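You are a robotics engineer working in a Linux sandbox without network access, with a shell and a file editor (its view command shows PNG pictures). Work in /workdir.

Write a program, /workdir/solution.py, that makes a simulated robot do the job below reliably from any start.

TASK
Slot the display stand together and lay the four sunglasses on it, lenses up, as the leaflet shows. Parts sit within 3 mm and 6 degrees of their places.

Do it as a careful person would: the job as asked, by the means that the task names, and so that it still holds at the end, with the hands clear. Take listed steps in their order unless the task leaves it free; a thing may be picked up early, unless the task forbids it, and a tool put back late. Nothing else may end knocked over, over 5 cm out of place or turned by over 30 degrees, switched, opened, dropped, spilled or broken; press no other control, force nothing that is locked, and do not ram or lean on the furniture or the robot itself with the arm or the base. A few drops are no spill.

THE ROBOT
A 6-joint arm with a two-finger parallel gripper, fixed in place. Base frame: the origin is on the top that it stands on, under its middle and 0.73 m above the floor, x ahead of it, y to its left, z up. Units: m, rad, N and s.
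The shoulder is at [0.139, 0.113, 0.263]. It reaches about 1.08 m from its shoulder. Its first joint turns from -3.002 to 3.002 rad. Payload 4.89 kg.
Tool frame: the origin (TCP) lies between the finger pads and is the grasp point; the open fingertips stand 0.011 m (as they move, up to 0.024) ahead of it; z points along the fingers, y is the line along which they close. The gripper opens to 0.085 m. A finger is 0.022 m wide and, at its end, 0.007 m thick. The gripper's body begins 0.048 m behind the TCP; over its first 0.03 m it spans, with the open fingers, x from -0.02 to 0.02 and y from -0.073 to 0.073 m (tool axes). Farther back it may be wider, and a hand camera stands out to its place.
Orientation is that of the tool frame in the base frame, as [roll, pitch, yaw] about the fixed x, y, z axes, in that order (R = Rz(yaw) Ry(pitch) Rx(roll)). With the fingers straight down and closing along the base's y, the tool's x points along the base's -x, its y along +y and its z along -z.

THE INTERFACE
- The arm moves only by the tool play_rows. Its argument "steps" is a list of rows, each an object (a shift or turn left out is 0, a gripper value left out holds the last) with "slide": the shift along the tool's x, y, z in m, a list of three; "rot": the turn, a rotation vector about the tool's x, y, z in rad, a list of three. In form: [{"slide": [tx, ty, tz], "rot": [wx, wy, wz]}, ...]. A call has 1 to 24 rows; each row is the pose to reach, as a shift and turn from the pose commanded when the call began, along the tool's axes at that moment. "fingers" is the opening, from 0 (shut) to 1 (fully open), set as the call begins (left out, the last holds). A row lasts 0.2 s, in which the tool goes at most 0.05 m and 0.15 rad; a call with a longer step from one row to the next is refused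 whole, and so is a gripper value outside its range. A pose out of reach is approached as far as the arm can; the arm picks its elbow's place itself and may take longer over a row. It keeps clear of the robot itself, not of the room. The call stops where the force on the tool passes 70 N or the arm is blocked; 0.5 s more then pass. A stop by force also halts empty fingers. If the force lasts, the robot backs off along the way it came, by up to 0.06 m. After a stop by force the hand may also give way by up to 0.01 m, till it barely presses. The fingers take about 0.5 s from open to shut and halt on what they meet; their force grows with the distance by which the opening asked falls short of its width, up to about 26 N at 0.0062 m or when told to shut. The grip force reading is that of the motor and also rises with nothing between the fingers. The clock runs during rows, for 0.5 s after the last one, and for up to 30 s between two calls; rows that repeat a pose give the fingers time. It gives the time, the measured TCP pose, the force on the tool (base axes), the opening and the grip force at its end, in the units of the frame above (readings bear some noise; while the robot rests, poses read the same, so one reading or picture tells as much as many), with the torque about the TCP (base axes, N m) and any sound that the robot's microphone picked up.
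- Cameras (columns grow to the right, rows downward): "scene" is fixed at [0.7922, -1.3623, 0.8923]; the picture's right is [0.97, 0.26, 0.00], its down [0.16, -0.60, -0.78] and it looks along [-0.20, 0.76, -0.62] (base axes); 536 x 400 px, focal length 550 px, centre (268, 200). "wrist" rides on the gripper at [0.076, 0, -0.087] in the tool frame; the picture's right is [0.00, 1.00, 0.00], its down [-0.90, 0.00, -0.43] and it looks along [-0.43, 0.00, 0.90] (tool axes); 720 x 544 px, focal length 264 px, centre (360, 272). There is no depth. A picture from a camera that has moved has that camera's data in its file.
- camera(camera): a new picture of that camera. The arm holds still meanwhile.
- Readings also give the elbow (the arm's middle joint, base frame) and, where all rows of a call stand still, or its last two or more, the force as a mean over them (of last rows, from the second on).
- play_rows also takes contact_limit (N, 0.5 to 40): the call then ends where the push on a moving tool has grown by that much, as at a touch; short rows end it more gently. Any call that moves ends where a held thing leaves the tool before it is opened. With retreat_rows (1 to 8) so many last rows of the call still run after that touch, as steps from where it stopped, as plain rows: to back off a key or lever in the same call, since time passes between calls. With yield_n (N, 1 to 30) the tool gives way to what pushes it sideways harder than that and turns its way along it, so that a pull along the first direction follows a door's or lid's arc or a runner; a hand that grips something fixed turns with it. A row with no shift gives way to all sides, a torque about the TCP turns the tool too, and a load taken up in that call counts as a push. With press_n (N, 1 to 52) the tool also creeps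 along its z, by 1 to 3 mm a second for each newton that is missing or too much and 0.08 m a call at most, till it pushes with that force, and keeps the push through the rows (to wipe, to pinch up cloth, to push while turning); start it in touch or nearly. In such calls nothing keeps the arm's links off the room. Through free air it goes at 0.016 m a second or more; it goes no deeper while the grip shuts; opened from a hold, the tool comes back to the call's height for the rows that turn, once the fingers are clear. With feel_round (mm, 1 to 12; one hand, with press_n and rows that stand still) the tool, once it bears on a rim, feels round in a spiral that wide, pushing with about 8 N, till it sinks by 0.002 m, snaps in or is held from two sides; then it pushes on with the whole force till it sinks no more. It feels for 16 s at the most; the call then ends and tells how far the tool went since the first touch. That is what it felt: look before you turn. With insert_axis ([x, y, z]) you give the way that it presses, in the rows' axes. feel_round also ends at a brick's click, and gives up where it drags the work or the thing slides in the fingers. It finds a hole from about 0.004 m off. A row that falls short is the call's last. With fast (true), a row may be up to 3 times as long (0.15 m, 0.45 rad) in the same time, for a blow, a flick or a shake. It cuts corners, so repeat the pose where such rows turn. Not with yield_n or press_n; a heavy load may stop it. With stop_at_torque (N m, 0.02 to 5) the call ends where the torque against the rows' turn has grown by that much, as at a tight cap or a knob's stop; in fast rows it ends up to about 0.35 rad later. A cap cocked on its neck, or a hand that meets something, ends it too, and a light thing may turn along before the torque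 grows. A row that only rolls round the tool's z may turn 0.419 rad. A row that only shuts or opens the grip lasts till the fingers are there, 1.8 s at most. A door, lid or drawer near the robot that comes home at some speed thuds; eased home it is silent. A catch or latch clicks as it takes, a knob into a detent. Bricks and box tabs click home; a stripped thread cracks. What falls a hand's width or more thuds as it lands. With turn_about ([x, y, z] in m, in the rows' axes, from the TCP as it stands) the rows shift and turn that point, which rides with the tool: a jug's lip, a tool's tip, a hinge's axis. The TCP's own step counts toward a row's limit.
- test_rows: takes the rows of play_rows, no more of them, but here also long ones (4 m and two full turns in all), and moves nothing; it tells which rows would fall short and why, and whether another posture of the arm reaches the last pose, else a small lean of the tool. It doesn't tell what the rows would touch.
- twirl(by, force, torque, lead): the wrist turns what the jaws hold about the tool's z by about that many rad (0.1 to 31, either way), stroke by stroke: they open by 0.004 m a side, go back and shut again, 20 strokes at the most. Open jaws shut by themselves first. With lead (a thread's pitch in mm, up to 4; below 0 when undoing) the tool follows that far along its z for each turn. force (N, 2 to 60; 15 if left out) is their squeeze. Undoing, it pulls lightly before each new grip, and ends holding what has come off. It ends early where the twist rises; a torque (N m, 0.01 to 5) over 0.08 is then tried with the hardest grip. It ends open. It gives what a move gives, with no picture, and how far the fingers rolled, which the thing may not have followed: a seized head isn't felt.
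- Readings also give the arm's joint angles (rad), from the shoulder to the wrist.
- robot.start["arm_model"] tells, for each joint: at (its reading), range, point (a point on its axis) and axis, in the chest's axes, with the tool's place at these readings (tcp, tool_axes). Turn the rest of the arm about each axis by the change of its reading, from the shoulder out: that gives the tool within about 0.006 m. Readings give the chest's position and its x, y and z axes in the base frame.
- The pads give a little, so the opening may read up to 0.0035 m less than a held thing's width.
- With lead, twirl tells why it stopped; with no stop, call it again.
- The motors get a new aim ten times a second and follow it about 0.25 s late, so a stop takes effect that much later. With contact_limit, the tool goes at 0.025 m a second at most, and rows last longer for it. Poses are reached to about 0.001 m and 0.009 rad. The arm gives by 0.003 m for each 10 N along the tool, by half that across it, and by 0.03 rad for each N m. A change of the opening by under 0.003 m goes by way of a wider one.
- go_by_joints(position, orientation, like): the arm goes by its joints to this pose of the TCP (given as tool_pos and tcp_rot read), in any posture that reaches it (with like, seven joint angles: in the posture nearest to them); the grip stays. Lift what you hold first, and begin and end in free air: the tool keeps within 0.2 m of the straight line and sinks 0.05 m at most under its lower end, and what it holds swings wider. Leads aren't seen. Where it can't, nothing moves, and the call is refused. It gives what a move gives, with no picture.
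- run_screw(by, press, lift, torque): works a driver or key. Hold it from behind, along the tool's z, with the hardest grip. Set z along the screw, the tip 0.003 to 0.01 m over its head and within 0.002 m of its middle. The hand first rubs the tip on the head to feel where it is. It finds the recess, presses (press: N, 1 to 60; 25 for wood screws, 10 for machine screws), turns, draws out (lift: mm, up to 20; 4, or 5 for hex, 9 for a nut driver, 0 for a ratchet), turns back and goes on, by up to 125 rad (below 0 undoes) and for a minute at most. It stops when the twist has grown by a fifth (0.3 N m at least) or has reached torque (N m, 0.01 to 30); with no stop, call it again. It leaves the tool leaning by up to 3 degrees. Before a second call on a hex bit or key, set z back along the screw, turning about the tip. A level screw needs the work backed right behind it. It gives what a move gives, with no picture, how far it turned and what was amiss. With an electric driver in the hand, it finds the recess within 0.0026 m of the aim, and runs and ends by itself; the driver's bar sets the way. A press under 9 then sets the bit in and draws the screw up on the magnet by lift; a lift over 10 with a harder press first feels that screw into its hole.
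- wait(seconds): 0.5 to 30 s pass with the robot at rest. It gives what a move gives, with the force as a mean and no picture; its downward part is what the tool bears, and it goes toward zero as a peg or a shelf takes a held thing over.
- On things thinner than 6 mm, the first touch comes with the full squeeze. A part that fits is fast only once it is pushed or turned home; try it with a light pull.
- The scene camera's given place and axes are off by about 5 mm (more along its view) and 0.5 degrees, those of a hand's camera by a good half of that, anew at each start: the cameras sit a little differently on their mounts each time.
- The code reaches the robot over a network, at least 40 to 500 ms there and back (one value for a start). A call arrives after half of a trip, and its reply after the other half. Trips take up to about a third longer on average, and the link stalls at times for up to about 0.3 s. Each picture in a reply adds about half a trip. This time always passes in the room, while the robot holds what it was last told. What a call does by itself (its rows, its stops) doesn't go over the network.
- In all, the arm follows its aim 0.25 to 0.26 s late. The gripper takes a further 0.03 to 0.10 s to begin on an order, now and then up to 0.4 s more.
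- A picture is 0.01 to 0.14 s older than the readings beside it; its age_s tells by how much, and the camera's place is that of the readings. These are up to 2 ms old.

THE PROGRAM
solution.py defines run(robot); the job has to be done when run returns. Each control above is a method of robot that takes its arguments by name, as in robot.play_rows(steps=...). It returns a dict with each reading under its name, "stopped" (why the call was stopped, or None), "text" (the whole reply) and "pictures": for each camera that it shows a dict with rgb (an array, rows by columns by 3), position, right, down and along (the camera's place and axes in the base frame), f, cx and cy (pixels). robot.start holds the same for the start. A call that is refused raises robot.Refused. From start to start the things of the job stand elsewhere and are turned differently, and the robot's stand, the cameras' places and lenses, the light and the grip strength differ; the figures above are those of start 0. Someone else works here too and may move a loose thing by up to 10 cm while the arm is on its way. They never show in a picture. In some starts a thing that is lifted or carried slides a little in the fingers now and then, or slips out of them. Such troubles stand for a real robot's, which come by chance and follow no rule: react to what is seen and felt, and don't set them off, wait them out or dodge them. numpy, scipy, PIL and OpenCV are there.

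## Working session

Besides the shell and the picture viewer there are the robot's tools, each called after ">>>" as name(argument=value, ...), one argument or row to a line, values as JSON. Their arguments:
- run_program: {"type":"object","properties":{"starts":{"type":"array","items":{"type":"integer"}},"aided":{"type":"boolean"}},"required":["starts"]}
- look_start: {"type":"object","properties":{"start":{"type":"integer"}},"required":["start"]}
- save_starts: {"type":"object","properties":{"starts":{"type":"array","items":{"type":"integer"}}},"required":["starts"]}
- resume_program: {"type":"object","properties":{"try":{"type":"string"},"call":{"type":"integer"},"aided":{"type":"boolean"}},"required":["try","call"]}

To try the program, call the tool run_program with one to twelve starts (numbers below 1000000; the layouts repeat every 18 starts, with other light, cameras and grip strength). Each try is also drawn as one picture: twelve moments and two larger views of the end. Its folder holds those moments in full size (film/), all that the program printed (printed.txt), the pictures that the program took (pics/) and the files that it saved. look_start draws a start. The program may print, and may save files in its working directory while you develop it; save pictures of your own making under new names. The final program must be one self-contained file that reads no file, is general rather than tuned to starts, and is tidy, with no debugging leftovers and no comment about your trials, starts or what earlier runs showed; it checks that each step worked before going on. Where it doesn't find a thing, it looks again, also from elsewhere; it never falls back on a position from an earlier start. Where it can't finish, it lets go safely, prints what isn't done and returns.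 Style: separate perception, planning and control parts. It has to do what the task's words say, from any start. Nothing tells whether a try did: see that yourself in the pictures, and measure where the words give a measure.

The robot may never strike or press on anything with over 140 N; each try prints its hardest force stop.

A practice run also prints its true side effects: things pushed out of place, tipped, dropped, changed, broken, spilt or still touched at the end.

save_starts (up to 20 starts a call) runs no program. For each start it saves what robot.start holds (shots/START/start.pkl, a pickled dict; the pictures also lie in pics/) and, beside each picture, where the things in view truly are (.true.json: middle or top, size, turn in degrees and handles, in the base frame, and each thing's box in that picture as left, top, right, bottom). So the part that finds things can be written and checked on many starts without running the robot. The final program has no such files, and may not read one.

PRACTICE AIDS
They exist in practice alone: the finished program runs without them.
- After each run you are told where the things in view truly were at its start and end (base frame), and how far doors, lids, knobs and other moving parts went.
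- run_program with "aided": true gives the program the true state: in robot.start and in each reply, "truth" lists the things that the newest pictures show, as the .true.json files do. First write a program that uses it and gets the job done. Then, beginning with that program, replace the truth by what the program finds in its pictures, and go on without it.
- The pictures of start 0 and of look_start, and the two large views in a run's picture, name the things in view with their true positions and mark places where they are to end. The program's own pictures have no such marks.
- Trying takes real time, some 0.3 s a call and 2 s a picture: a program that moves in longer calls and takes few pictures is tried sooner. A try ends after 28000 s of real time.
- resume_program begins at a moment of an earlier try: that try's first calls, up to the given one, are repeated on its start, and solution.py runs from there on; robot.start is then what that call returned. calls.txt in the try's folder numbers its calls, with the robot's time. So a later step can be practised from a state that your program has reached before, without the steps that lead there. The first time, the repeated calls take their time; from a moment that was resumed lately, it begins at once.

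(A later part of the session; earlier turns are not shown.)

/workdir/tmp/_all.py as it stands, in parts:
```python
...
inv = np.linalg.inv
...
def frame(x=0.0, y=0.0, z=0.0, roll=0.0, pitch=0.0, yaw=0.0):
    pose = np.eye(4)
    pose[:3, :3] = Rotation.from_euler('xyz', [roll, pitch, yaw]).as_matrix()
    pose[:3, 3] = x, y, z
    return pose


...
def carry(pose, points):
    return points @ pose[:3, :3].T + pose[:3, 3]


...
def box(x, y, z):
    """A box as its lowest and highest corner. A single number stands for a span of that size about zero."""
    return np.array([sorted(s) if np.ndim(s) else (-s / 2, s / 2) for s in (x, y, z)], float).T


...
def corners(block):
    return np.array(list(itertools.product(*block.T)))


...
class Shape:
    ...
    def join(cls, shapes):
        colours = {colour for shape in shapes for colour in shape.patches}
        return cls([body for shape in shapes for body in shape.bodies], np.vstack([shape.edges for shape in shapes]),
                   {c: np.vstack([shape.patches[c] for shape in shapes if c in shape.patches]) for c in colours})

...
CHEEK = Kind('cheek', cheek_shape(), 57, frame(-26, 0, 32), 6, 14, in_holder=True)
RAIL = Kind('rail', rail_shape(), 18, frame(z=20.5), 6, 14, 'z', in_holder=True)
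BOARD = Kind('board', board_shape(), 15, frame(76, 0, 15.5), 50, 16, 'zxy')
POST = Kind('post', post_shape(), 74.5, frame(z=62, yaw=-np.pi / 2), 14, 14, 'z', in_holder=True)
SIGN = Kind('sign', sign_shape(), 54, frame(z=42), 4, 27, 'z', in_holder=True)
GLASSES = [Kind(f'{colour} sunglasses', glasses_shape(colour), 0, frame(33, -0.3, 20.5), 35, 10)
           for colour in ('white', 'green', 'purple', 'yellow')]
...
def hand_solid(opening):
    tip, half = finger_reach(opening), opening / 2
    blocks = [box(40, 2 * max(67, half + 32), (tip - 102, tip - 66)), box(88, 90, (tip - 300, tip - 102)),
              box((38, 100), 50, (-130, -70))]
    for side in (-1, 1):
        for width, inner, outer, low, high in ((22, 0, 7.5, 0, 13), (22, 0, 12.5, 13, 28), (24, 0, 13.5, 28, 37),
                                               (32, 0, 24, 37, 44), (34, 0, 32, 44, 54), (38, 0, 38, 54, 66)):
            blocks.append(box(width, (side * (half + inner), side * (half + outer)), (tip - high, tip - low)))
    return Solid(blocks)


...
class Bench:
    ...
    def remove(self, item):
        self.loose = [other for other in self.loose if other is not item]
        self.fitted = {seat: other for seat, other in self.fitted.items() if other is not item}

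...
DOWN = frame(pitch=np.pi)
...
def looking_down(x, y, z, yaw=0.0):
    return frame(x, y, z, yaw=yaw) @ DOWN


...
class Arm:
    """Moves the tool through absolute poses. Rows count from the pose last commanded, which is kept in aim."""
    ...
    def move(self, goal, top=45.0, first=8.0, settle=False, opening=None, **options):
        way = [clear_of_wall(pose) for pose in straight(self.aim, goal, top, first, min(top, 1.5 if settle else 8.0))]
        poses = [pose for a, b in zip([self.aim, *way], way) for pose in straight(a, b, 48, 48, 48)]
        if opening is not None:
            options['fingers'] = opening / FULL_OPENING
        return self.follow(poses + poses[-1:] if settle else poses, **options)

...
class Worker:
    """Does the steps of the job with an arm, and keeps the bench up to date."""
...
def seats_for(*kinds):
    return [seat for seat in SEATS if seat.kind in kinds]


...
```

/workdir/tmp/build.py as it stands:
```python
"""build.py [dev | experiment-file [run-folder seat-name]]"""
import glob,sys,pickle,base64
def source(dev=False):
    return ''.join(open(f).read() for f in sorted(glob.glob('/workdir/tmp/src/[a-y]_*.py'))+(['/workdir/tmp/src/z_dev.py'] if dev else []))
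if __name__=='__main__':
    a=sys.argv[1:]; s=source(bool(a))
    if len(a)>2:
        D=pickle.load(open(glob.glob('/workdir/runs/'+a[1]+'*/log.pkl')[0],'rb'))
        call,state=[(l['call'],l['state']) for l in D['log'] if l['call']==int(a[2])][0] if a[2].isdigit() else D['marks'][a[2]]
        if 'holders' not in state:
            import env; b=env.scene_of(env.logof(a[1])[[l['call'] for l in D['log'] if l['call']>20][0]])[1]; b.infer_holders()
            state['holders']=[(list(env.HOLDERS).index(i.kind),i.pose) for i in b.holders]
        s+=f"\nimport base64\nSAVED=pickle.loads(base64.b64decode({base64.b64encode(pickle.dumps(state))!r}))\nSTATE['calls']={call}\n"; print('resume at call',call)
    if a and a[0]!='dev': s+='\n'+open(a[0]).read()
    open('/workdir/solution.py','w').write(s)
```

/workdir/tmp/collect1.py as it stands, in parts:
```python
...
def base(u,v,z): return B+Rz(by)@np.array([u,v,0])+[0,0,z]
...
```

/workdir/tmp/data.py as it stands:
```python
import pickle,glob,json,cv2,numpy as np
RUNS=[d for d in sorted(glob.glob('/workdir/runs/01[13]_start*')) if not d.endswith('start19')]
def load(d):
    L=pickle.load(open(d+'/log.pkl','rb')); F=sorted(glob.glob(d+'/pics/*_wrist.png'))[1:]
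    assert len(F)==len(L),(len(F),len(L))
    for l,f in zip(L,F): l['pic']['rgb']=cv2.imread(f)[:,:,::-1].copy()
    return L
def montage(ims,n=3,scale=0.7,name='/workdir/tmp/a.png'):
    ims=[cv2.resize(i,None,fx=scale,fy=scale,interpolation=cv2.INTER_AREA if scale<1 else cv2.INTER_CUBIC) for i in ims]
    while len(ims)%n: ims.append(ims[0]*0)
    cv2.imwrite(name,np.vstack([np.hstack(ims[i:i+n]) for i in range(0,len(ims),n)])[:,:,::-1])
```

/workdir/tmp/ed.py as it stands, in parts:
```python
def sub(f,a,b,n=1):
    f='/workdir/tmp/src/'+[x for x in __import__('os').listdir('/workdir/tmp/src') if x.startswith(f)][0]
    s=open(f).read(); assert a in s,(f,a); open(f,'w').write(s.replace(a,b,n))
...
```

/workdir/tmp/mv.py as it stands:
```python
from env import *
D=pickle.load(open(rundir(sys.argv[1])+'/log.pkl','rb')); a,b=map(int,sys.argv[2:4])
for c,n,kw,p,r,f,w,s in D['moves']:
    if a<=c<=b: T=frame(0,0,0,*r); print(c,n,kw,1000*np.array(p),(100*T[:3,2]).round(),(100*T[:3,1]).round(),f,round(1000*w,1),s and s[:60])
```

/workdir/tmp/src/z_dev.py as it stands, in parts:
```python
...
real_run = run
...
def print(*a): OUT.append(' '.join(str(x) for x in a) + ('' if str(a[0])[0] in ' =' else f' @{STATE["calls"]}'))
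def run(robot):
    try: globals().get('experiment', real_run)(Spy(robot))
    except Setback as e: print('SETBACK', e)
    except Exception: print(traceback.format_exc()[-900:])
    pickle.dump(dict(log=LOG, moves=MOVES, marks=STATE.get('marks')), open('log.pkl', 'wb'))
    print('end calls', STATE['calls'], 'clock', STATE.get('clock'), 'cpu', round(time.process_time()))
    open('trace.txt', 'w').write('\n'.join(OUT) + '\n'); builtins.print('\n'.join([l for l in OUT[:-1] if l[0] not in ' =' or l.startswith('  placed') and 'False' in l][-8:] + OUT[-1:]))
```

View /workdir/runs/050_start72/film.png

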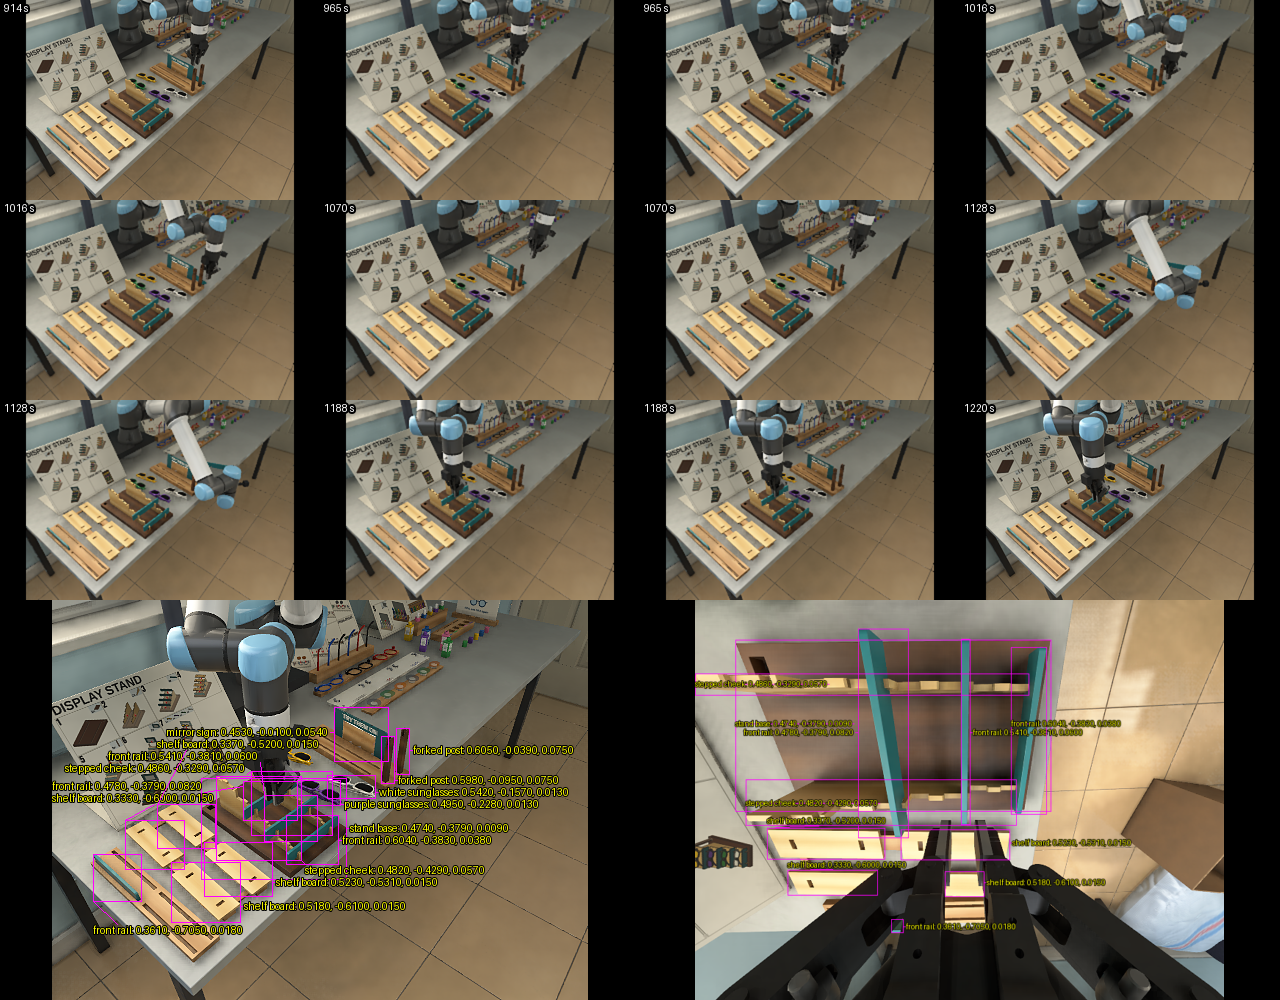

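```bash
cd /workdir; python3 -c "
import cv2,glob,numpy as np
F=sorted(glob.glob('runs/050_start72/film/*.png'))
def c(f,x,y): a=cv2.imread(f)[y-70:y+60,x-50:x+50]; return cv2.resize((255*(a/255.)**0.6).astype(np.uint8),None,fx=3.2,fy=3.2,interpolation=cv2.INTER_CUBIC)
cv2.imwrite('tmp/a.png',np.hstack([c(F[0],400,90),c(F[3],425,115),c(F[5],445,72),c(F[11],278,160)]))"; ls runs/047_start72/ ; grep -n "shove" runs/047_start72/trace.txt | head -3
```

```text
calls.txt
film
film.png
log.pkl
pics
printed.txt
solution.py
trace.txt
280:  shove 358 [616.7   8.5  25.4] [-18.8   6.8] room 2.9
283:  shove 371 [616.7   8.5  25.4] [-18.8   6.8] room 2.8
287:  shove 391 [616.6   8.6  25.4] [-18.8   6.8] room 2.9
```

View /workdir/tmp/a.png

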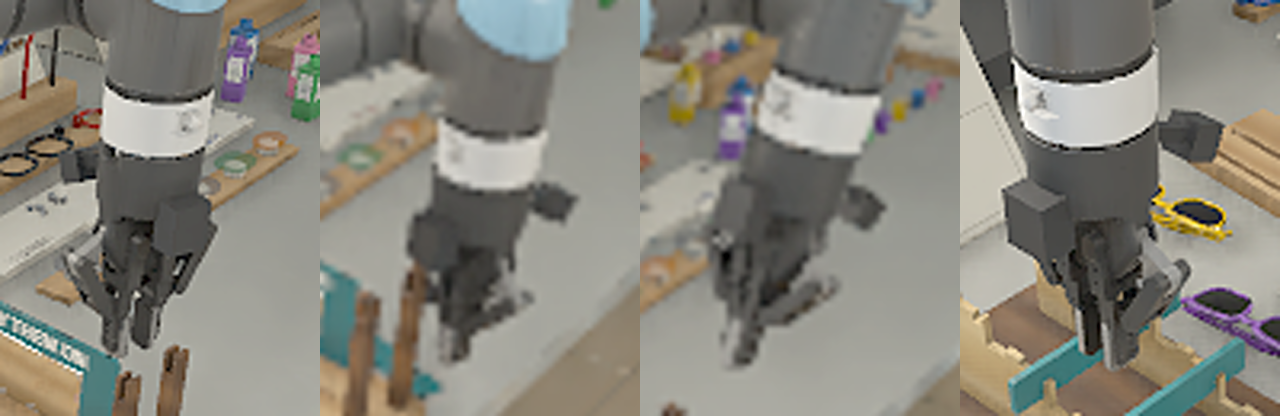

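```bash
cd /workdir/tmp; cat > e22.py <<'E'
def experiment(robot):
    w = Worker(robot); arm = w.arm; out = []
    arm.move(looking_down(600, -500, 350), opening=20)
    for T in (frame(680, -640, 380, yaw=0.26) @ frame(roll=-0.55) @ DOWN, frame(680, -640, 380, yaw=0.26) @ frame(roll=-0.55) @ frame(yaw=np.pi / 2) @ DOWN):
        arm.move(T, settle=True)
        out.append((arm.pose, robot.r.camera(camera='scene')['pictures']['scene']))
    pickle.dump(out, open('scene.pkl', 'wb'))
E
python3 build.py e22.py
```

```text
(no output)
```

>>> run_program(
  starts=[0],
  aided=true,
)

```text
start 0: the program ran to its end; ended at 11 s after 5 calls; force stops 0; side effects: none; picture: runs/051_start0/film.png
truly, at the start (base frame, m): stand base middle [0.474, -0.379, 0.009], turned 88.0 degrees; stepped cheek middle [0.426, -0.081, 0.057], turned 83.0 degrees; forked post middle [0.598, -0.095, 0.075], turned 83.0 degrees; stepped cheek middle [0.43, -0.045, 0.057], turned 83.0 degrees; forked post middle [0.605, -0.039, 0.075], turned 83.0 degrees; mirror sign middle [0.453, -0.01, 0.054], turned 173.0 degrees; front rail middle [0.533, -0.707, 0.018], turned 180.0 degrees; shelf board middle [0.518, -0.61, 0.015], turned 177.0 degrees; white sunglasses middle [0.542, -0.157, 0.013], turned -176.0 degrees; front rail middle [0.361, -0.705, 0.018], turned 180.0 degrees; shelf board middle [0.333, -0.6, 0.015], turned 177.0 degrees; green sunglasses middle [0.335, -0.231, 0.013], turned 175.0 degrees; front rail middle [0.534, -0.671, 0.018], turned 180.0 degrees; shelf board middle [0.523, -0.531, 0.015], turned 177.0 degrees; purple sunglasses middle [0.495, -0.228, 0.013], turned 178.0 degrees; front rail middle [0.362, -0.669, 0.018], turned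 180.0 degrees
truly, at the end (base frame, m): stand base middle [0.474, -0.379, 0.009], turned 88.0 degrees; stepped cheek middle [0.426, -0.081, 0.057], turned 83.0 degrees; forked post middle [0.598, -0.095, 0.075], turned 83.0 degrees; stepped cheek middle [0.43, -0.045, 0.057], turned 83.0 degrees; mirror sign middle [0.453, -0.01, 0.054], turned 173.0 degrees; front rail middle [0.533, -0.707, 0.018], turned 180.0 degrees; shelf board middle [0.518, -0.61, 0.015], turned 177.0 degrees; white sunglasses middle [0.542, -0.157, 0.013], turned -176.0 degrees; front rail middle [0.361, -0.705, 0.018], turned 180.0 degrees; shelf board middle [0.333, -0.6, 0.015], turned 177.0 degrees; green sunglasses middle [0.335, -0.231, 0.013], turned 175.0 degrees; front rail middle [0.534, -0.671, 0.018], turned 180.0 degrees; shelf board middle [0.523, -0.531, 0.015], turned 177.0 degrees; purple sunglasses middle [0.495, -0.228, 0.013], turned 178.0 degrees; front rail middle [0.362, -0.669, 0.018], turned 180.0 degrees; shelf board middle [0.337, -0.52, 0.015], turned 177.0 degrees
end calls 3 clock 10.7 cpu 1 @3
```

```bash
cd /workdir/tmp; cat > h1.py <<'E'
from env import *
O=pickle.load(open('/workdir/runs/051_start0/scene.pkl','rb')); ims=[]
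S=hand_solid(20); extra=[box((-62,-38),34,(-120,-80))]
for T,p in O:
    R=np.array([p[k] for k in('right','down','along')]); c=1000*np.array(p['position'])
    def px(P): s=(carry(T,P)-c)@R.T; return s[:,:2]/s[:,2:]*p['f']+(p['cx']-.5,p['cy']-.5)
    m=px(np.array([[0,0,-60.]]))[0].astype(int); x0,y0=m[0]-65,max(m[1]-75,0); k=5
    im=cv2.resize((255*(np.asarray(p['rgb'])[y0:y0+140,x0:x0+130]/255.)**.6).astype(np.uint8),None,fx=k,fy=k,interpolation=cv2.INTER_CUBIC)
    for b,col in [(b,(255,0,255)) for b in S.blocks[:3]]+[(b,(255,255,0)) for b in extra]:
        q=((px(corners(b))-(x0,y0)+.5)*k).astype(np.int32); cv2.polylines(im,[cv2.convexHull(q)],True,col,1)
    ims.append(im)
montage(ims,2,1.0)
E
python3 h1.py
```

```text
(no output)
```

View /workdir/tmp/a.png

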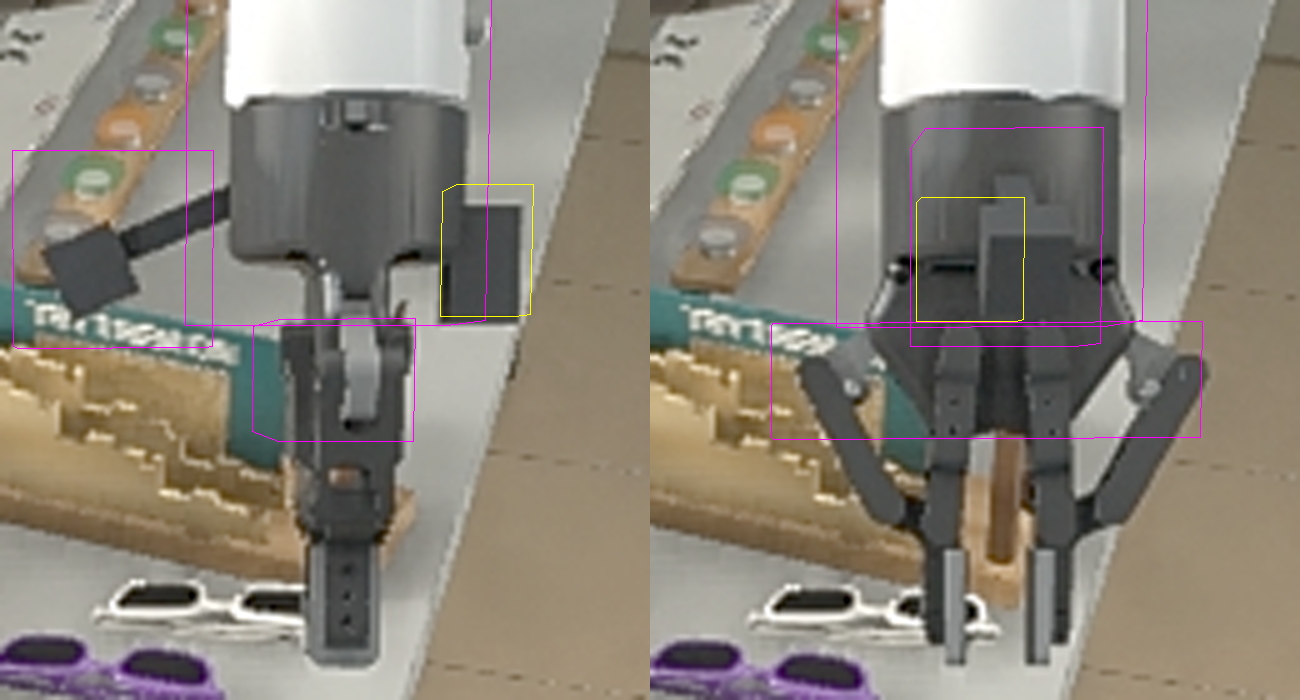

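```bash
cd /workdir/tmp; cat > /tmp/p.py <<'E'
import sys; sys.path.insert(0,'/workdir/tmp')
from ed import *
sub('b','''box(88, 90, (tip - 300, tip - 102)),
              box((38, 100), 50, (-130, -70))]''','''box(78, 90, (tip - 300, tip - 102)),
              box((39, 100), 40, (-130, -70)), box((-57, -39), 36, (-120, -77))]''')
E
python3 /tmp/p.py
cat > chaos.py <<'E'
CH = {}
plain_follow, plain_take, plain_fit = Arm.follow, Worker.take, Worker.fit
def chaos_follow(arm, poses, **options):
    if arm.load and CH.get('left') is not None and 'yield_n' not in options and 'press_n' not in options:
        k = CH['left']
        if k >= len(poses): CH['left'] -= len(poses)
        else:
            CH['left'] = None
            if k and plain_follow(arm, poses[:k], **options): return True
            load, arm.load = arm.load, None
            rest = poses[k:k + 3]; rest += rest[-1:] * (3 - len(rest))
            print('  DROP', STATE['calls'], load.kind.name, carry(arm.pose @ load.hold, load.kind.middle), 'in stand', carry(inv(STATE['worker'].bench.base.pose) @ arm.pose @ load.hold, load.kind.middle))
            plain_follow(arm, rest, fingers=(load.grasp.width + 14) / 85)
            arm.load = load
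            plain_follow(arm, poses[k + 3:k + 6] or rest[-1:] * 3, fingers=0)
            return plain_follow(arm, poses[k + 6:] or poses[-1:], **options)
    return plain_follow(arm, poses, **options)
def chaos_take(w, item, grasp):
    plain_take(w, item, grasp)
    if CH.get('seat') in CH['plan']: CH['plan'].remove(CH['seat']); CH['left'] = int(CH['rng'].integers(0, 24))
def chaos_fit(w, seat):
    CH['seat'] = seat; CH['left'] = None; c = STATE['calls']; dropped = seat in CH['plan']
    ok = plain_fit(w, seat)
    if dropped or not ok: CH['res'].append(f"{seat.name}:{'ok' if ok else 'FAIL'}/{STATE['calls'] - c}")
    return ok or (seat.kind not in (CHEEK, POST) and not w.arm.load and sum('FAIL' in r for r in CH['res']) < 2)
Arm.follow, Worker.take, Worker.fit = chaos_follow, chaos_take, chaos_fit
def experiment(robot):
    rng = CH['rng'] = np.random.default_rng(int(np.asarray(robot.start['pictures']['wrist']['rgb']).sum())); CH['res'] = []
    CH['plan'] = [rng.choice(seats_for(*k)) for k, p in (((CHEEK,), .6), ((RAIL,), .8), ((BOARD,), .8), ((POST,), .7), ((SIGN,), .6), (GLASSES, 1), (GLASSES, .4)) if rng.random() < p]
    CH['plan'] = list(dict.fromkeys(CH['plan']))
    try: real_run(robot)
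    finally: print('chaos ' + ', '.join(CH['res']))
E
sed -i 's/\]\[-8:\] + OUT/][-5:] + OUT/' src/z_dev.py
python3 build.py chaos.py
```

```text
(no output)
```

>>> run_program(
  starts=[84,85,86,87,88,89],
  aided=true,
)

```text
start 84: the program ran to its end; ended at 390 s after 140 calls; force stops 0; side effects: none; picture: runs/052_start84/film.png
truly, at the start (base frame, m): stand base middle [0.398, -0.443, 0.009], turned 88.0 degrees; stepped cheek middle [0.363, -0.123, 0.057], turned 94.0 degrees; forked post middle [0.535, -0.103, 0.075], turned 94.0 degrees; stepped cheek middle [0.36, -0.087, 0.057], turned 94.0 degrees; forked post middle [0.531, -0.048, 0.075], turned 94.0 degrees; mirror sign middle [0.376, -0.048, 0.054], turned -176.0 degrees; front rail middle [0.493, -0.763, 0.018], turned -180.0 degrees; shelf board middle [0.528, -0.661, 0.015], turned 180.0 degrees; white sunglasses middle [0.508, -0.212, 0.013], turned -179.0 degrees; front rail middle [0.321, -0.764, 0.018], turned -180.0 degrees; shelf board middle [0.342, -0.661, 0.015], turned 180.0 degrees; green sunglasses middle [0.333, -0.277, 0.013], turned -180.0 degrees; front rail middle [0.493, -0.727, 0.018], turned -180.0 degrees; shelf board middle [0.528, -0.581, 0.015], turned 180.0 degrees; purple sunglasses middle [0.506, -0.283, 0.013], turned -170.0 degrees; front rail middle [0.321, -0.728, 0.018], turned -180.0 degrees
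truly, at the end (base frame, m): stand base middle [0.398, -0.443, 0.009], turned 88.0 degrees; stepped cheek middle [0.41, -0.391, 0.057], turned 88.0 degrees; forked post middle [0.535, -0.103, 0.075], turned 94.0 degrees; stepped cheek middle [0.412, -0.438, 0.05], turned 88.0 degrees; forked post middle [0.531, -0.048, 0.075], turned 94.0 degrees; mirror sign middle [0.376, -0.048, 0.054], turned -176.0 degrees; front rail middle [0.493, -0.763, 0.018], turned -180.0 degrees; shelf board middle [0.528, -0.661, 0.015], turned 180.0 degrees; white sunglasses middle [0.508, -0.212, 0.013], turned -179.0 degrees; front rail middle [0.321, -0.764, 0.018], turned -180.0 degrees; shelf board middle [0.342, -0.661, 0.015], turned 180.0 degrees; green sunglasses middle [0.333, -0.277, 0.013], turned -180.0 degrees; front rail middle [0.493, -0.727, 0.018], turned -180.0 degrees; shelf board middle [0.528, -0.581, 0.015], turned 180.0 degrees; purple sunglasses middle [0.506, -0.283, 0.013], turned -170.0 degrees; front rail middle [0.321, -0.728, 0.018], turned -180.0 degrees
second cheek: the cheek is not where it was @117
second cheek: the cheek is not where it was @128
second cheek: the cheek is not where it was @139
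Not done: second cheek, rail of step 1, rail of step 2, rail of step 3, rail of step 4, board of step 1, board of step 2, board of step 3, board of step 4, first post, second post, sign, white sunglasses, green sunglasses, purple sunglasses, yellow sunglasses @140
chaos second cheek:FAIL/97 @140
end calls 140 clock 389.8 cpu 134 @140

start 85: the program ran to its end; ended at 688 s after 335 calls; force stops 0; side effects: stand cheek0 is still touched; picture: runs/052_start85/film.png
truly, at the start (base frame, m): stand base middle [0.414, -0.426, 0.009], turned 86.0 degrees; stepped cheek middle [0.303, -0.149, 0.057], turned 92.0 degrees; forked post middle [0.476, -0.134, 0.075], turned 92.0 degrees; stepped cheek middle [0.302, -0.113, 0.057], turned 92.0 degrees; forked post middle [0.474, -0.078, 0.075], turned 92.0 degrees; mirror sign middle [0.318, -0.075, 0.054], turned -178.0 degrees; front rail middle [0.511, -0.759, 0.018], turned -178.0 degrees; shelf board middle [0.54, -0.651, 0.015], turned -179.0 degrees; white sunglasses middle [0.552, -0.221, 0.013], turned 180.0 degrees; front rail middle [0.339, -0.764, 0.018], turned -178.0 degrees; shelf board middle [0.354, -0.654, 0.015], turned -179.0 degrees; green sunglasses middle [0.358, -0.284, 0.013], turned 175.0 degrees; front rail middle [0.51, -0.723, 0.018], turned -178.0 degrees; shelf board middle [0.538, -0.571, 0.015], turned -179.0 degrees; purple sunglasses middle [0.541, -0.288, 0.013], turned 179.0 degrees; front rail middle [0.338, -0.728, 0.018], turned -178.0 degrees
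truly, at the end (base frame, m): stand base middle [0.414, -0.426, 0.009], turned 86.0 degrees; stepped cheek middle [0.649, 0.306, 0.051], turned 35.0 degrees; forked post middle [0.476, -0.134, 0.075], turned 92.0 degrees; stepped cheek middle [0.542, 0.309, 0.053], turned 110.0 degrees; forked post middle [0.474, -0.078, 0.075], turned 92.0 degrees; mirror sign middle [0.319, -0.075, 0.054], turned -178.0 degrees; front rail middle [0.511, -0.759, 0.018], turned -178.0 degrees; shelf board middle [0.54, -0.651, 0.015], turned -179.0 degrees; white sunglasses middle [0.552, -0.221, 0.013], turned 180.0 degrees; front rail middle [0.339, -0.764, 0.018], turned -178.0 degrees; shelf board middle [0.354, -0.654, 0.015], turned -179.0 degrees; green sunglasses middle [0.358, -0.284, 0.013], turned 175.0 degrees; front rail middle [0.51, -0.723, 0.018], turned -178.0 degrees; shelf board middle [0.538, -0.571, 0.015], turned -179.0 degrees; purple sunglasses middle [0.541, -0.288, 0.013], turned 179.0 degrees; front rail middle [0.338, -0.728, 0.018], turned -178.0 degrees
first cheek: the cheek does not go in @299
first cheek: something is in the way @331
withdrawing: something is in the way @335
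Not done: first cheek, second cheek, rail of step 1, rail of step 2, rail of step 3, rail of step 4, board of step 1, board of step 2, board of step 3, board of step 4, first post, second post, sign, white sunglasses, green sunglasses, purple sunglasses, yellow sunglasses @335
chaos first cheek:FAIL/315 @335
end calls 335 clock 688.0 cpu 146 @335

start 86: the program ran to its end; ended at 1556 s after 649 calls; force stops 0; side effects: none; picture: runs/052_start86/film.png
truly, at the start (base frame, m): stand base middle [0.399, -0.421, 0.009], turned 91.0 degrees; stepped cheek middle [0.347, -0.127, 0.057], turned 91.0 degrees; forked post middle [0.52, -0.116, 0.075], turned 91.0 degrees; stepped cheek middle [0.347, -0.091, 0.057], turned 91.0 degrees; forked post middle [0.519, -0.06, 0.075], turned 91.0 degrees; mirror sign middle [0.364, -0.053, 0.054], turned -179.0 degrees; front rail middle [0.532, -0.761, 0.018], turned 179.0 degrees; shelf board middle [0.547, -0.643, 0.015], turned -176.0 degrees; white sunglasses middle [0.511, -0.203, 0.013], turned -169.0 degrees; front rail middle [0.36, -0.758, 0.018], turned 179.0 degrees; shelf board middle [0.361, -0.656, 0.015], turned -176.0 degrees; green sunglasses middle [0.346, -0.29, 0.013], turned -179.0 degrees; front rail middle [0.532, -0.725, 0.018], turned 179.0 degrees; shelf board middle [0.541, -0.563, 0.015], turned -176.0 degrees; purple sunglasses middle [0.503, -0.294, 0.013], turned 180.0 degrees; front rail middle [0.36, -0.722, 0.018], turned 179.0 degrees
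truly, at the end (base frame, m): stand base middle [0.399, -0.421, 0.009], turned 91.0 degrees; stepped cheek middle [0.408, -0.371, 0.057], turned 91.0 degrees; forked post middle [0.264, -0.352, 0.076], turned 91.0 degrees; stepped cheek middle [0.409, -0.471, 0.057], turned 91.0 degrees; forked post middle [0.268, -0.496, 0.076], turned 91.0 degrees; mirror sign middle [0.365, -0.225, 0.024], turned 152.0 degrees; front rail middle [0.34, -0.422, 0.104], turned 91.0 degrees; shelf board middle [0.311, -0.422, 0.107], turned 91.0 degrees; white sunglasses middle [0.5, -0.418, 0.057], turned 90.0 degrees; front rail middle [0.403, -0.421, 0.082], turned 91.0 degrees; shelf board middle [0.374, -0.421, 0.085], turned 91.0 degrees; green sunglasses middle [0.346, -0.292, 0.013], turned -175.0 degrees; front rail middle [0.529, -0.418, 0.038], turned 91.0 degrees; shelf board middle [0.5, -0.419, 0.041], turned 91.0 degrees; purple sunglasses middle [0.503, -0.294, 0.013], turned 180.0 degrees; front rail middle [0.467, -0.42, 0.06], turned 91.0 degrees
green sunglasses: the green sunglasses cannot be gripped where it lies @625
green sunglasses: the green sunglasses cannot be gripped where it lies @636
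green sunglasses: the green sunglasses cannot be gripped where it lies @647
Not done: sign, green sunglasses, purple sunglasses, yellow sunglasses @649
chaos rail of step 3:ok/75, board of step 2:ok/47, sign:FAIL/117, green sunglasses:FAIL/94 @649
end calls 649 clock 1556.4 cpu 345 @649

start 87: the program ran to its end; ended at 2110 s after 819 calls; force stops 0; side effects: none; picture: runs/052_start87/film.png
truly, at the start (base frame, m): stand base middle [0.426, -0.436, 0.009], turned 89.0 degrees; stepped cheek middle [0.305, -0.118, 0.057], turned 98.0 degrees; forked post middle [0.475, -0.086, 0.075], turned 98.0 degrees; stepped cheek middle [0.3, -0.083, 0.057], turned 98.0 degrees; forked post middle [0.467, -0.031, 0.075], turned 98.0 degrees; mirror sign middle [0.312, -0.043, 0.054], turned -172.0 degrees; front rail middle [0.486, -0.754, 0.018], turned -178.0 degrees; shelf board middle [0.478, -0.661, 0.015], turned 180.0 degrees; white sunglasses middle [0.487, -0.218, 0.013], turned -165.0 degrees; front rail middle [0.314, -0.761, 0.018], turned -178.0 degrees; shelf board middle [0.292, -0.661, 0.015], turned 180.0 degrees; green sunglasses middle [0.312, -0.279, 0.013], turned -174.0 degrees; front rail middle [0.484, -0.718, 0.018], turned -178.0 degrees; shelf board middle [0.478, -0.581, 0.015], turned 180.0 degrees; purple sunglasses middle [0.469, -0.306, 0.013], turned -179.0 degrees; front rail middle [0.312, -0.725, 0.018], turned -178.0 degrees
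truly, at the end (base frame, m): stand base middle [0.426, -0.436, 0.009], turned 88.0 degrees; stepped cheek middle [0.437, -0.387, 0.057], turned 88.0 degrees; forked post middle [0.295, -0.361, 0.076], turned 88.0 degrees; stepped cheek middle [0.434, -0.486, 0.057], turned 88.0 degrees; forked post middle [0.291, -0.505, 0.076], turned 89.0 degrees; mirror sign middle [0.293, -0.433, 0.172], turned 89.0 degrees; front rail middle [0.493, -0.438, 0.06], turned 88.0 degrees; shelf board middle [0.464, -0.437, 0.063], turned -92.0 degrees; white sunglasses middle [0.528, -0.439, 0.057], turned 88.0 degrees; front rail middle [0.368, -0.435, 0.104], turned 88.0 degrees; shelf board middle [0.338, -0.434, 0.107], turned -92.0 degrees; green sunglasses middle [0.465, -0.438, 0.079], turned 88.0 degrees; front rail middle [0.556, -0.44, 0.038], turned 88.0 degrees; shelf board middle [0.527, -0.439, 0.041], turned -92.0 degrees; purple sunglasses middle [0.401, -0.436, 0.101], turned 88.0 degrees; front rail middle [0.43, -0.436, 0.082], turned 88.0 degrees
yellow sunglasses: the yellow sunglasses cannot be gripped where it lies @789
yellow sunglasses: the yellow sunglasses cannot be gripped where it lies @803
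yellow sunglasses: the yellow sunglasses cannot be gripped where it lies @817
Not done: yellow sunglasses @819
chaos board of step 4:ok/46, first post:ok/100, sign:ok/50, yellow sunglasses:FAIL/124, yellow sunglasses:FAIL/118 @819
end calls 819 clock 2110.3 cpu 399 @819

start 88: the program ran to its end; ended at 3334 s after 1609 calls; force stops 0; side effects: none; picture: runs/052_start88/film.png
truly, at the start (base frame, m): stand base middle [0.434, -0.446, 0.009], turned 91.0 degrees; stepped cheek middle [0.316, -0.132, 0.057], turned 90.0 degrees; forked post middle [0.489, -0.124, 0.075], turned 90.0 degrees; stepped cheek middle [0.316, -0.096, 0.057], turned 90.0 degrees; forked post middle [0.489, -0.068, 0.075], turned 90.0 degrees; mirror sign middle [0.334, -0.059, 0.054], turned -180.0 degrees; front rail middle [0.501, -0.767, 0.018], turned 178.0 degrees; shelf board middle [0.528, -0.661, 0.015], turned 180.0 degrees; white sunglasses middle [0.518, -0.184, 0.013], turned 179.0 degrees; front rail middle [0.329, -0.76, 0.018], turned 178.0 degrees; shelf board middle [0.342, -0.661, 0.015], turned 180.0 degrees; green sunglasses middle [0.282, -0.3, 0.013], turned 161.0 degrees; front rail middle [0.503, -0.731, 0.018], turned 178.0 degrees; shelf board middle [0.528, -0.581, 0.015], turned 180.0 degrees; purple sunglasses middle [0.485, -0.304, 0.013], turned 177.0 degrees; front rail middle [0.331, -0.724, 0.018], turned 178.0 degrees
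truly, at the end (base frame, m): stand base middle [0.433, -0.446, 0.009], turned 91.0 degrees; stepped cheek middle [0.442, -0.396, 0.057], turned 91.0 degrees; forked post middle [0.297, -0.376, 0.076], turned 91.0 degrees; stepped cheek middle [0.444, -0.496, 0.057], turned 91.0 degrees; forked post middle [0.299, -0.52, 0.076], turned 91.0 degrees; mirror sign middle [0.292, -0.448, 0.172], turned 91.0 degrees; front rail middle [0.501, -0.445, 0.06], turned 91.0 degrees; shelf board middle [0.346, -0.447, 0.107], turned -90.0 degrees; white sunglasses middle [0.534, -0.445, 0.057], turned 90.0 degrees; front rail middle [0.397, -0.447, 0.091], turned 91.0 degrees; shelf board middle [0.408, -0.446, 0.085], turned 90.0 degrees; green sunglasses middle [0.471, -0.447, 0.079], turned 90.0 degrees; front rail middle [0.564, -0.445, 0.038], turned 91.0 degrees; shelf board middle [0.534, -0.445, 0.041], turned 90.0 degrees; purple sunglasses middle [0.53, 0.106, 0.013], turned -180.0 degrees; front rail middle [0.438, -0.446, 0.082], turned -89.0 degrees
purple sunglasses: the purple sunglasses does not go in @1451
purple sunglasses: the purple sunglasses does not go in @1516
purple sunglasses: the purple sunglasses does not go in @1599
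Not done: purple sunglasses, yellow sunglasses @1609
chaos second cheek:ok/49, rail of step 3:ok/91, board of step 4:FAIL/218, second post:ok/127, green sunglasses:ok/48, purple sunglasses:FAIL/655 @1609
end calls 1609 clock 3334.1 cpu 335 @1609

start 89: the program ran to its end; ended at 2113 s after 848 calls; force stops 0; side effects: none; picture: runs/052_start89/film.png
truly, at the start (base frame, m): stand base middle [0.469, -0.431, 0.009], turned 84.0 degrees; stepped cheek middle [0.343, -0.132, 0.057], turned 95.0 degrees; forked post middle [0.514, -0.109, 0.075], turned 95.0 degrees; stepped cheek middle [0.339, -0.096, 0.057], turned 95.0 degrees; forked post middle [0.509, -0.053, 0.075], turned 95.0 degrees; mirror sign middle [0.354, -0.057, 0.054], turned -175.0 degrees; front rail middle [0.545, -0.765, 0.018], turned 180.0 degrees; shelf board middle [0.549, -0.672, 0.015], turned -179.0 degrees; white sunglasses middle [0.554, -0.212, 0.013], turned -169.0 degrees; front rail middle [0.373, -0.765, 0.018], turned 180.0 degrees; shelf board middle [0.363, -0.674, 0.015], turned -179.0 degrees; green sunglasses middle [0.356, -0.293, 0.013], turned -180.0 degrees; front rail middle [0.545, -0.729, 0.018], turned 180.0 degrees; shelf board middle [0.548, -0.592, 0.015], turned -179.0 degrees; purple sunglasses middle [0.562, -0.292, 0.013], turned -179.0 degrees; front rail middle [0.373, -0.729, 0.018], turned 180.0 degrees
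truly, at the end (base frame, m): stand base middle [0.469, -0.431, 0.009], turned 84.0 degrees; stepped cheek middle [0.483, -0.382, 0.057], turned 84.0 degrees; forked post middle [0.344, -0.346, 0.076], turned 84.0 degrees; stepped cheek middle [0.473, -0.481, 0.057], turned 84.0 degrees; forked post middle [0.329, -0.489, 0.076], turned -96.0 degrees; mirror sign middle [0.336, -0.418, 0.172], turned 84.0 degrees; front rail middle [0.536, -0.437, 0.06], turned 84.0 degrees; shelf board middle [0.381, -0.422, 0.107], turned 84.0 degrees; white sunglasses middle [0.569, -0.441, 0.057], turned 83.0 degrees; front rail middle [0.41, -0.425, 0.104], turned 84.0 degrees; shelf board middle [0.444, -0.428, 0.085], turned 84.0 degrees; green sunglasses middle [0.369, -0.285, 0.008], turned 14.0 degrees; front rail middle [0.598, -0.444, 0.038], turned 84.0 degrees; shelf board middle [0.57, -0.441, 0.041], turned 84.0 degrees; purple sunglasses middle [0.444, -0.429, 0.101], turned 84.0 degrees; front rail middle [0.473, -0.431, 0.082], turned 84.0 degrees
green sunglasses: the green sunglasses cannot be gripped where it lies @795
green sunglasses: the green sunglasses cannot be gripped where it lies @810
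green sunglasses: the green sunglasses cannot be gripped where it lies @847
Not done: green sunglasses @848
chaos rail of step 4:ok/51, second post:ok/71, sign:ok/58, green sunglasses:FAIL/149, green sunglasses:FAIL/150 @848
end calls 848 clock 2112.4 cpu 501 @848
```

```bash
cd /workdir/tmp; cat > tr.sh <<'E'
#!/bin/bash
# tr.sh RUN from-pattern [lines]
grep -v "^    \(refine\|search\|length\|peck\|twist\|push\|test\|fingers\|way out\|hold\)" /workdir/runs/$1*/trace.txt | grep -A ${3:-40} -m1 -- "$2" | cut -c1-190
E
chmod +x tr.sh; ./tr.sh 052_start84 DROP 22; echo; ./tr.sh 052_start85 DROP 60
```

```text
  DROP 51 cheek [ 391.  -477.5  180.4] in stand [ -5.4 -34.7 180.4]
second cheek: the cheek slipped out of the fingers @53
    anyway ['0.70,0.68*0.99/527', '0.69,0.68*0.99/526', '0.69,0.67*0.99/509'] [ 599.5 -218.7   66.8]
  examine 64 False [ 588.3 -216.3   80.9] [ 45.7 -67.5 -57.9] [ 41.8  73.8 -53.1]
second cheek: the cheek is not where it was @64
    anyway ['0.76,0.75*0.99/690', '0.74,0.73*0.99/745', '0.73,0.72*0.99/655'] [ 572.2 -567.8  116.1]
  examine 76 False [ 577.3 -552.   108.6] [-51.2 -42.8  74.5] [ 24.2 -90.4 -35.3]
second cheek: the cheek is not where it was @76
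    anyway ['0.50,0.48*1.00/453', '0.50,0.48*1.00/454', '0.49,0.48*1.00/445'] [ 603.2 -439.7  131.2]
second cheek: no cheek was found @84
    anyway ['0.63,0.60*0.99/589', '0.63,0.60*0.99/593', '0.63,0.60*0.99/592'] [ 658.6 -441.    73. ]
  examine 95 False [ 654.2 -454.6   61.7] [-25.5  91.   32.7] [78.9  0.  61.4]
second cheek: the cheek is not where it was @95
    anyway ['0.76,0.72*1.00/588', '0.74,0.70*1.00/632', '0.73,0.70*1.00/631'] [569.9   1.3 125.1]
  examine 106 False [562. -11. 136.] [ 57.9  13.2 -80.5] [-7.4 99.1 11. ]
second cheek: the cheek is not where it was @106
    anyway ['0.68,0.65*0.95/622', '0.68,0.65*0.96/622', '0.68,0.65*0.95/629'] [ 456.8 -955.8   30.3]
  examine 117 False [ 451.6 -942.7   41.9] [  6.4 -98.7 -14.8] [ 40.4  16.1 -90.1]
second cheek: the cheek is not where it was @117
    anyway ['0.76,0.73*0.95/391', '0.74,0.71*0.95/381', '0.72,0.69*0.98/548'] [ 441.9 -883.9  121.3]
  examine 128 False [ 448.8 -880.3  104.9] [-35.4  39.6  84.7] [-15.  -91.8  36.6]
second cheek: the cheek is not where it was @128
    anyway ['0.81,0.75*1.00/689', '0.69,0.65*0.98/748', '0.68,0.65*0.98/776'] [ 578.4 -276.7  115.8]

  DROP 27 cheek [ 415.1 -365.9  100.4] in stand [ -3.5  60.5 100.4]
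first cheek: the cheek slipped out of the fingers @29
    anyway ['0.62,0.61*0.99/594', '0.61,0.60*0.99/600', '0.61,0.60*0.99/607'] [ 618.5 -290.3  129.1]
  examine 40 False [ 601.3 -291.4  134.7] [ 60.2   6.3 -79.6] [79.7  1.6 60.4]
first cheek: the cheek is not where it was @40
    anyway ['0.74,0.70*1.00/832', '0.74,0.70*1.00/844', '0.75,0.70*1.00/842'] [ 655.1 -249.1   25.4]
  examine 51 False [ 647.7 -262.    35.8] [ 10.1  98.6 -13.4] [ 57.5 -16.8 -80.1]
first cheek: the cheek is not where it was @51
    anyway ['0.85,0.84*0.95/335', '0.84,0.84*0.95/334', '0.83,0.82*0.95/336'] [ 270.4 -825.1  106.3]
  examine 62 False [ 281.8 -831.    93.4] [-7.2 43.4 89.8] [-99.7  -5.5  -5.3]
first cheek: the cheek is not where it was @62
    anyway ['0.56,0.55*1.00/668', '0.56,0.54*1.00/511', '0.55,0.54*1.00/665'] [ 613.  -329.5  136.5]
    grasp True 6 [-26.   0.  32.] [-24.   0. -97.] cost 0.0 room -0.0 at [ 287.3 -114.1   46.5] tilt 0.24
first cheek: something is in the way @83
    anyway ['0.56,0.55*0.99/842', '0.55,0.54*1.00/843', '0.56,0.54*0.99/898'] [ 663.5 -298.3   75.1]
first cheek: the cheek does not go in @147
    anyway ['0.52,0.47*0.99/629', '0.51,0.46*0.98/575', '0.47,0.42*0.99/488'] [ 607.7 -177.8  131.3]
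    layby [649.5 303.2   0.    0.    0.    0.1]
  laid 163 [-106.     5.1   53.    -0.     0.   349.1] tool [-120.    -0.8  128.8] [-22.   -8.3 -97.2]
  examine 167 True [529.3 302.7  42.6] [94.  34.2  0. ] [  0.  -0. 100.]
    grasp True 6 [-26.   0.  32.] [   0.    0. -100.] cost 0.0 room 20.0 at [529.3 302.7  42.6] tilt 0.0
first cheek: the cheek does not go in @233
    anyway ['0.57,0.53*0.96/720', '0.56,0.52*0.95/758', '0.53,0.50*0.95/781'] [ 624.7 -307.8  121.8]
first cheek: the cheek does not go in @299
    anyway ['0.85,0.84*0.98/1097', '0.85,0.83*0.98/1097', '0.85,0.83*0.98/1097'] [ 430.8 -429.9   21.2]
  laid 315 [-106.     5.1   53.    -0.     0.   349.1] tool [-130.6   -3.1  130.8] [   0.3    0.3 -100. ]
  examine 320 True [ 415.7 -419.9   21. ] [100.    1.5   0. ] [   1.5 -100.     0. ]
    grasp False 61.5 [ 28.  17. -22.] [   0. -100.    0.] cost 0.17 room 3.0 at [ 415.7 -419.9   21. ] tilt 0.0
first cheek: something is in the way @331
withdrawing: something is in the way @335
Not done: first cheek, second cheek, rail of step 1, rail of step 2, rail of step 3, rail of step 4, board of step 1, board of step 2, board of step 3, board of step 4, first post, second po
chaos first cheek:FAIL/315 @335
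end calls 335 clock 688.0 cpu 146 @335
```

```bash
cd /workdir/tmp; ./tr.sh 052_start86 "DROP.*sign" 26; echo; ./tr.sh 052_start86 "== green" 12; echo;  ./tr.sh 052_start87 "DROP.*yellow" 16; echo; ./tr.sh 052_start89 "DROP.*green" 24;
```

```text
  DROP 417 sign [ 342.4 -163.1  225.8] in stand [-50.9 258.5 225.8]
    ! 418 ['heard: thud']
sign: the sign slipped out of the fingers @419
    anyway ['0.93,0.92*0.98/1033', '0.93,0.93*0.98/1033', '0.93,0.92*0.98/1033'] [ 380.1 -215.6   24.2]
    anyway ['0.81,0.81*0.44/363', '0.78,0.77*0.45/363', '0.78,0.77*0.44/363'] [ 511.9 -204.2    1.5]
  examine 432 True [ 380.  -214.8   24.5] [ 90.1 -43.4  -0.5] [-43.4 -90.1   2.1]
    no grasp [ 380.  -214.8   24.5]
sign: the sign cannot be gripped where it lies @432
  examine 445 True [ 379.5 -214.9   24. ] [-90.   43.6   0. ] [-43.6 -90.    0. ]
    no grasp [ 379.5 -214.9   24. ]
sign: the sign cannot be gripped where it lies @445
  examine 458 True [ 379.7 -214.9   24. ] [-90.1  43.4   0. ] [-43.4 -90.1   0. ]
    no grasp [ 379.7 -214.9   24. ]
sign: the sign cannot be gripped where it lies @458
  examine 471 True [ 379.6 -215.    24. ] [-90.1  43.4   0. ] [-43.4 -90.1   0. ]
    no grasp [ 379.6 -215.    24. ]
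sign: the sign cannot be gripped where it lies @471
  examine 484 True [ 379.6 -215.1   24. ] [-90.   43.5   0. ] [-43.5 -90.    0. ]
    no grasp [ 379.6 -215.1   24. ]
sign: the sign cannot be gripped where it lies @484
  examine 497 True [ 379.6 -214.7   24. ] [ 90.1 -43.4  -0. ] [-43.4 -90.1   0. ]
    no grasp [ 379.6 -214.7   24. ]
sign: the sign cannot be gripped where it lies @497
  examine 510 True [ 379.6 -214.9   24. ] [ 90.1 -43.4  -0. ] [-43.4 -90.1   0. ]
    no grasp [ 379.6 -214.9   24. ]
sign: the sign cannot be gripped where it lies @510
  examine 523 True [ 379.5 -215.    24. ] [-90.   43.5   0. ] [-43.5 -90.    0. ]

== green sunglasses call 553 clock 1207.1 cpu 180
    no grasp [ 345.8 -295.    10. ]
green sunglasses: the green sunglasses cannot be gripped where it lies @557
    anyway ['0.95,0.94*0.98/986', '0.95,0.94*0.98/986', '0.95,0.94*0.98/986'] [ 364.7 -224.6   24.7]
    anyway ['1.00,1.00*0.70/404', '1.00,1.00*0.69/404', '1.00,1.00*0.69/404'] [ 498.4 -418.4   44.3]
    no grasp [ 345.8 -294.9   10.1]
green sunglasses: the green sunglasses cannot be gripped where it lies @568
    no grasp [ 345.6 -295.    10.2]
green sunglasses: the green sunglasses cannot be gripped where it lies @579
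    no grasp [ 345.9 -295.    10.2]
green sunglasses: the green sunglasses cannot be gripped where it lies @591
    no grasp [ 345.9 -295.1   10.3]
green sunglasses: the green sunglasses cannot be gripped where it lies @602

  DROP 575 yellow sunglasses [ 329.6 -352.2  257.7] in stand [-98.2  81.8 257.7]
    ! 576 ['heard: thud']
yellow sunglasses: the yellow sunglasses slipped out of the fingers @577
    anyway ['0.97,0.97*0.76/154', '0.98,0.98*0.76/151', '0.97,0.97*0.76/151'] [ 229.9 -221.    24.2]
  examine 590 True [ 227.2 -222.3   14.9] [-67.1  73.7   8.6] [ -4.8   7.2 -99.6]
    no grasp [ 227.2 -222.3   14.9]
yellow sunglasses: the yellow sunglasses cannot be gripped where it lies @590
  examine 604 True [ 227.3 -222.5   14.3] [-67.1  73.7   8.1] [ -4.8   6.5 -99.7]
    no grasp [ 227.3 -222.5   14.3]
yellow sunglasses: the yellow sunglasses cannot be gripped where it lies @604
  examine 618 True [ 227.2 -222.5   13.5] [-67.2  73.7   6.8] [ -3.    6.5 -99.7]
    no grasp [ 227.2 -222.5   13.5]
yellow sunglasses: the yellow sunglasses cannot be gripped where it lies @618
  examine 632 True [ 227.2 -222.5   14.9] [-67.1  73.6   8.6] [ -5.1   7.  -99.6]
    no grasp [ 227.2 -222.5   14.9]
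yellow sunglasses: the yellow sunglasses cannot be gripped where it lies @632
  examine 646 True [ 227.2 -222.4   14.5] [-67.2  73.7   7.8] [ -3.9   7.  -99.7]

  DROP 513 green sunglasses [ 448.7 -381.   260. ] in stand [-24.3  46.4 260. ]
    ! 514 ['heard: thud']
green sunglasses: the green sunglasses slipped out of the fingers @515
    anyway ['0.85,0.82*0.56/350', '0.81,0.79*0.57/350', '0.81,0.79*0.54/350'] [ 460.8 -384.3  103.8]
  examine 530 True [ 451.3 -380.6  100.7] [-36.8 -92.9  -1.6] [-86.2  33.5  38.2]
    no grasp [ 451.3 -380.6  100.7]
  shoved 538 [ 431.  -459.   116.5] [   0.    0. -100.] [30.6 90.   0. ] room 4.2
  examine 544 False [ 481.9 -290.6  100.7] [-36.8 -92.9  -1.6] [-86.2  33.5  38.2]
green sunglasses: the green sunglasses is not where it was @544
    anyway ['0.96,0.95*0.92/211', '0.96,0.95*0.91/211', '0.96,0.95*0.92/211'] [ 369.4 -285.7   24.7]
  examine 559 True [ 369.6 -288.3   12.9] [-96.8 -24.4   5.6] [ -5.9   0.7 -99.8]
    no grasp [ 369.6 -288.3   12.9]
green sunglasses: the green sunglasses cannot be gripped where it lies @559
  examine 574 True [ 369.6 -288.4   12.5] [-96.7 -24.5   6.4] [ -7.2   2.7 -99.7]
    no grasp [ 369.6 -288.4   12.5]
green sunglasses: the green sunglasses cannot be gripped where it lies @574
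  examine 589 True [ 369.6 -288.6   12.5] [-96.7 -24.8   6. ] [ -7.5   5.3 -99.6]
    no grasp [ 369.6 -288.6   12.5]
green sunglasses: the green sunglasses cannot be gripped where it lies @589
  examine 604 True [ 369.6 -288.3   13.3] [-96.8 -24.4   6.1] [ -6.5   0.9 -99.8]
    no grasp [ 369.6 -288.3   13.3]
green sunglasses: the green sunglasses cannot be gripped where it lies @604
  examine 619 True [ 369.5 -288.2   13. ] [-96.8 -24.3   6. ] [ -6.2  -0.3 -99.8]
    no grasp [ 369.5 -288.2   13. ]
green sunglasses: the green sunglasses cannot be gripped where it lies @619
```

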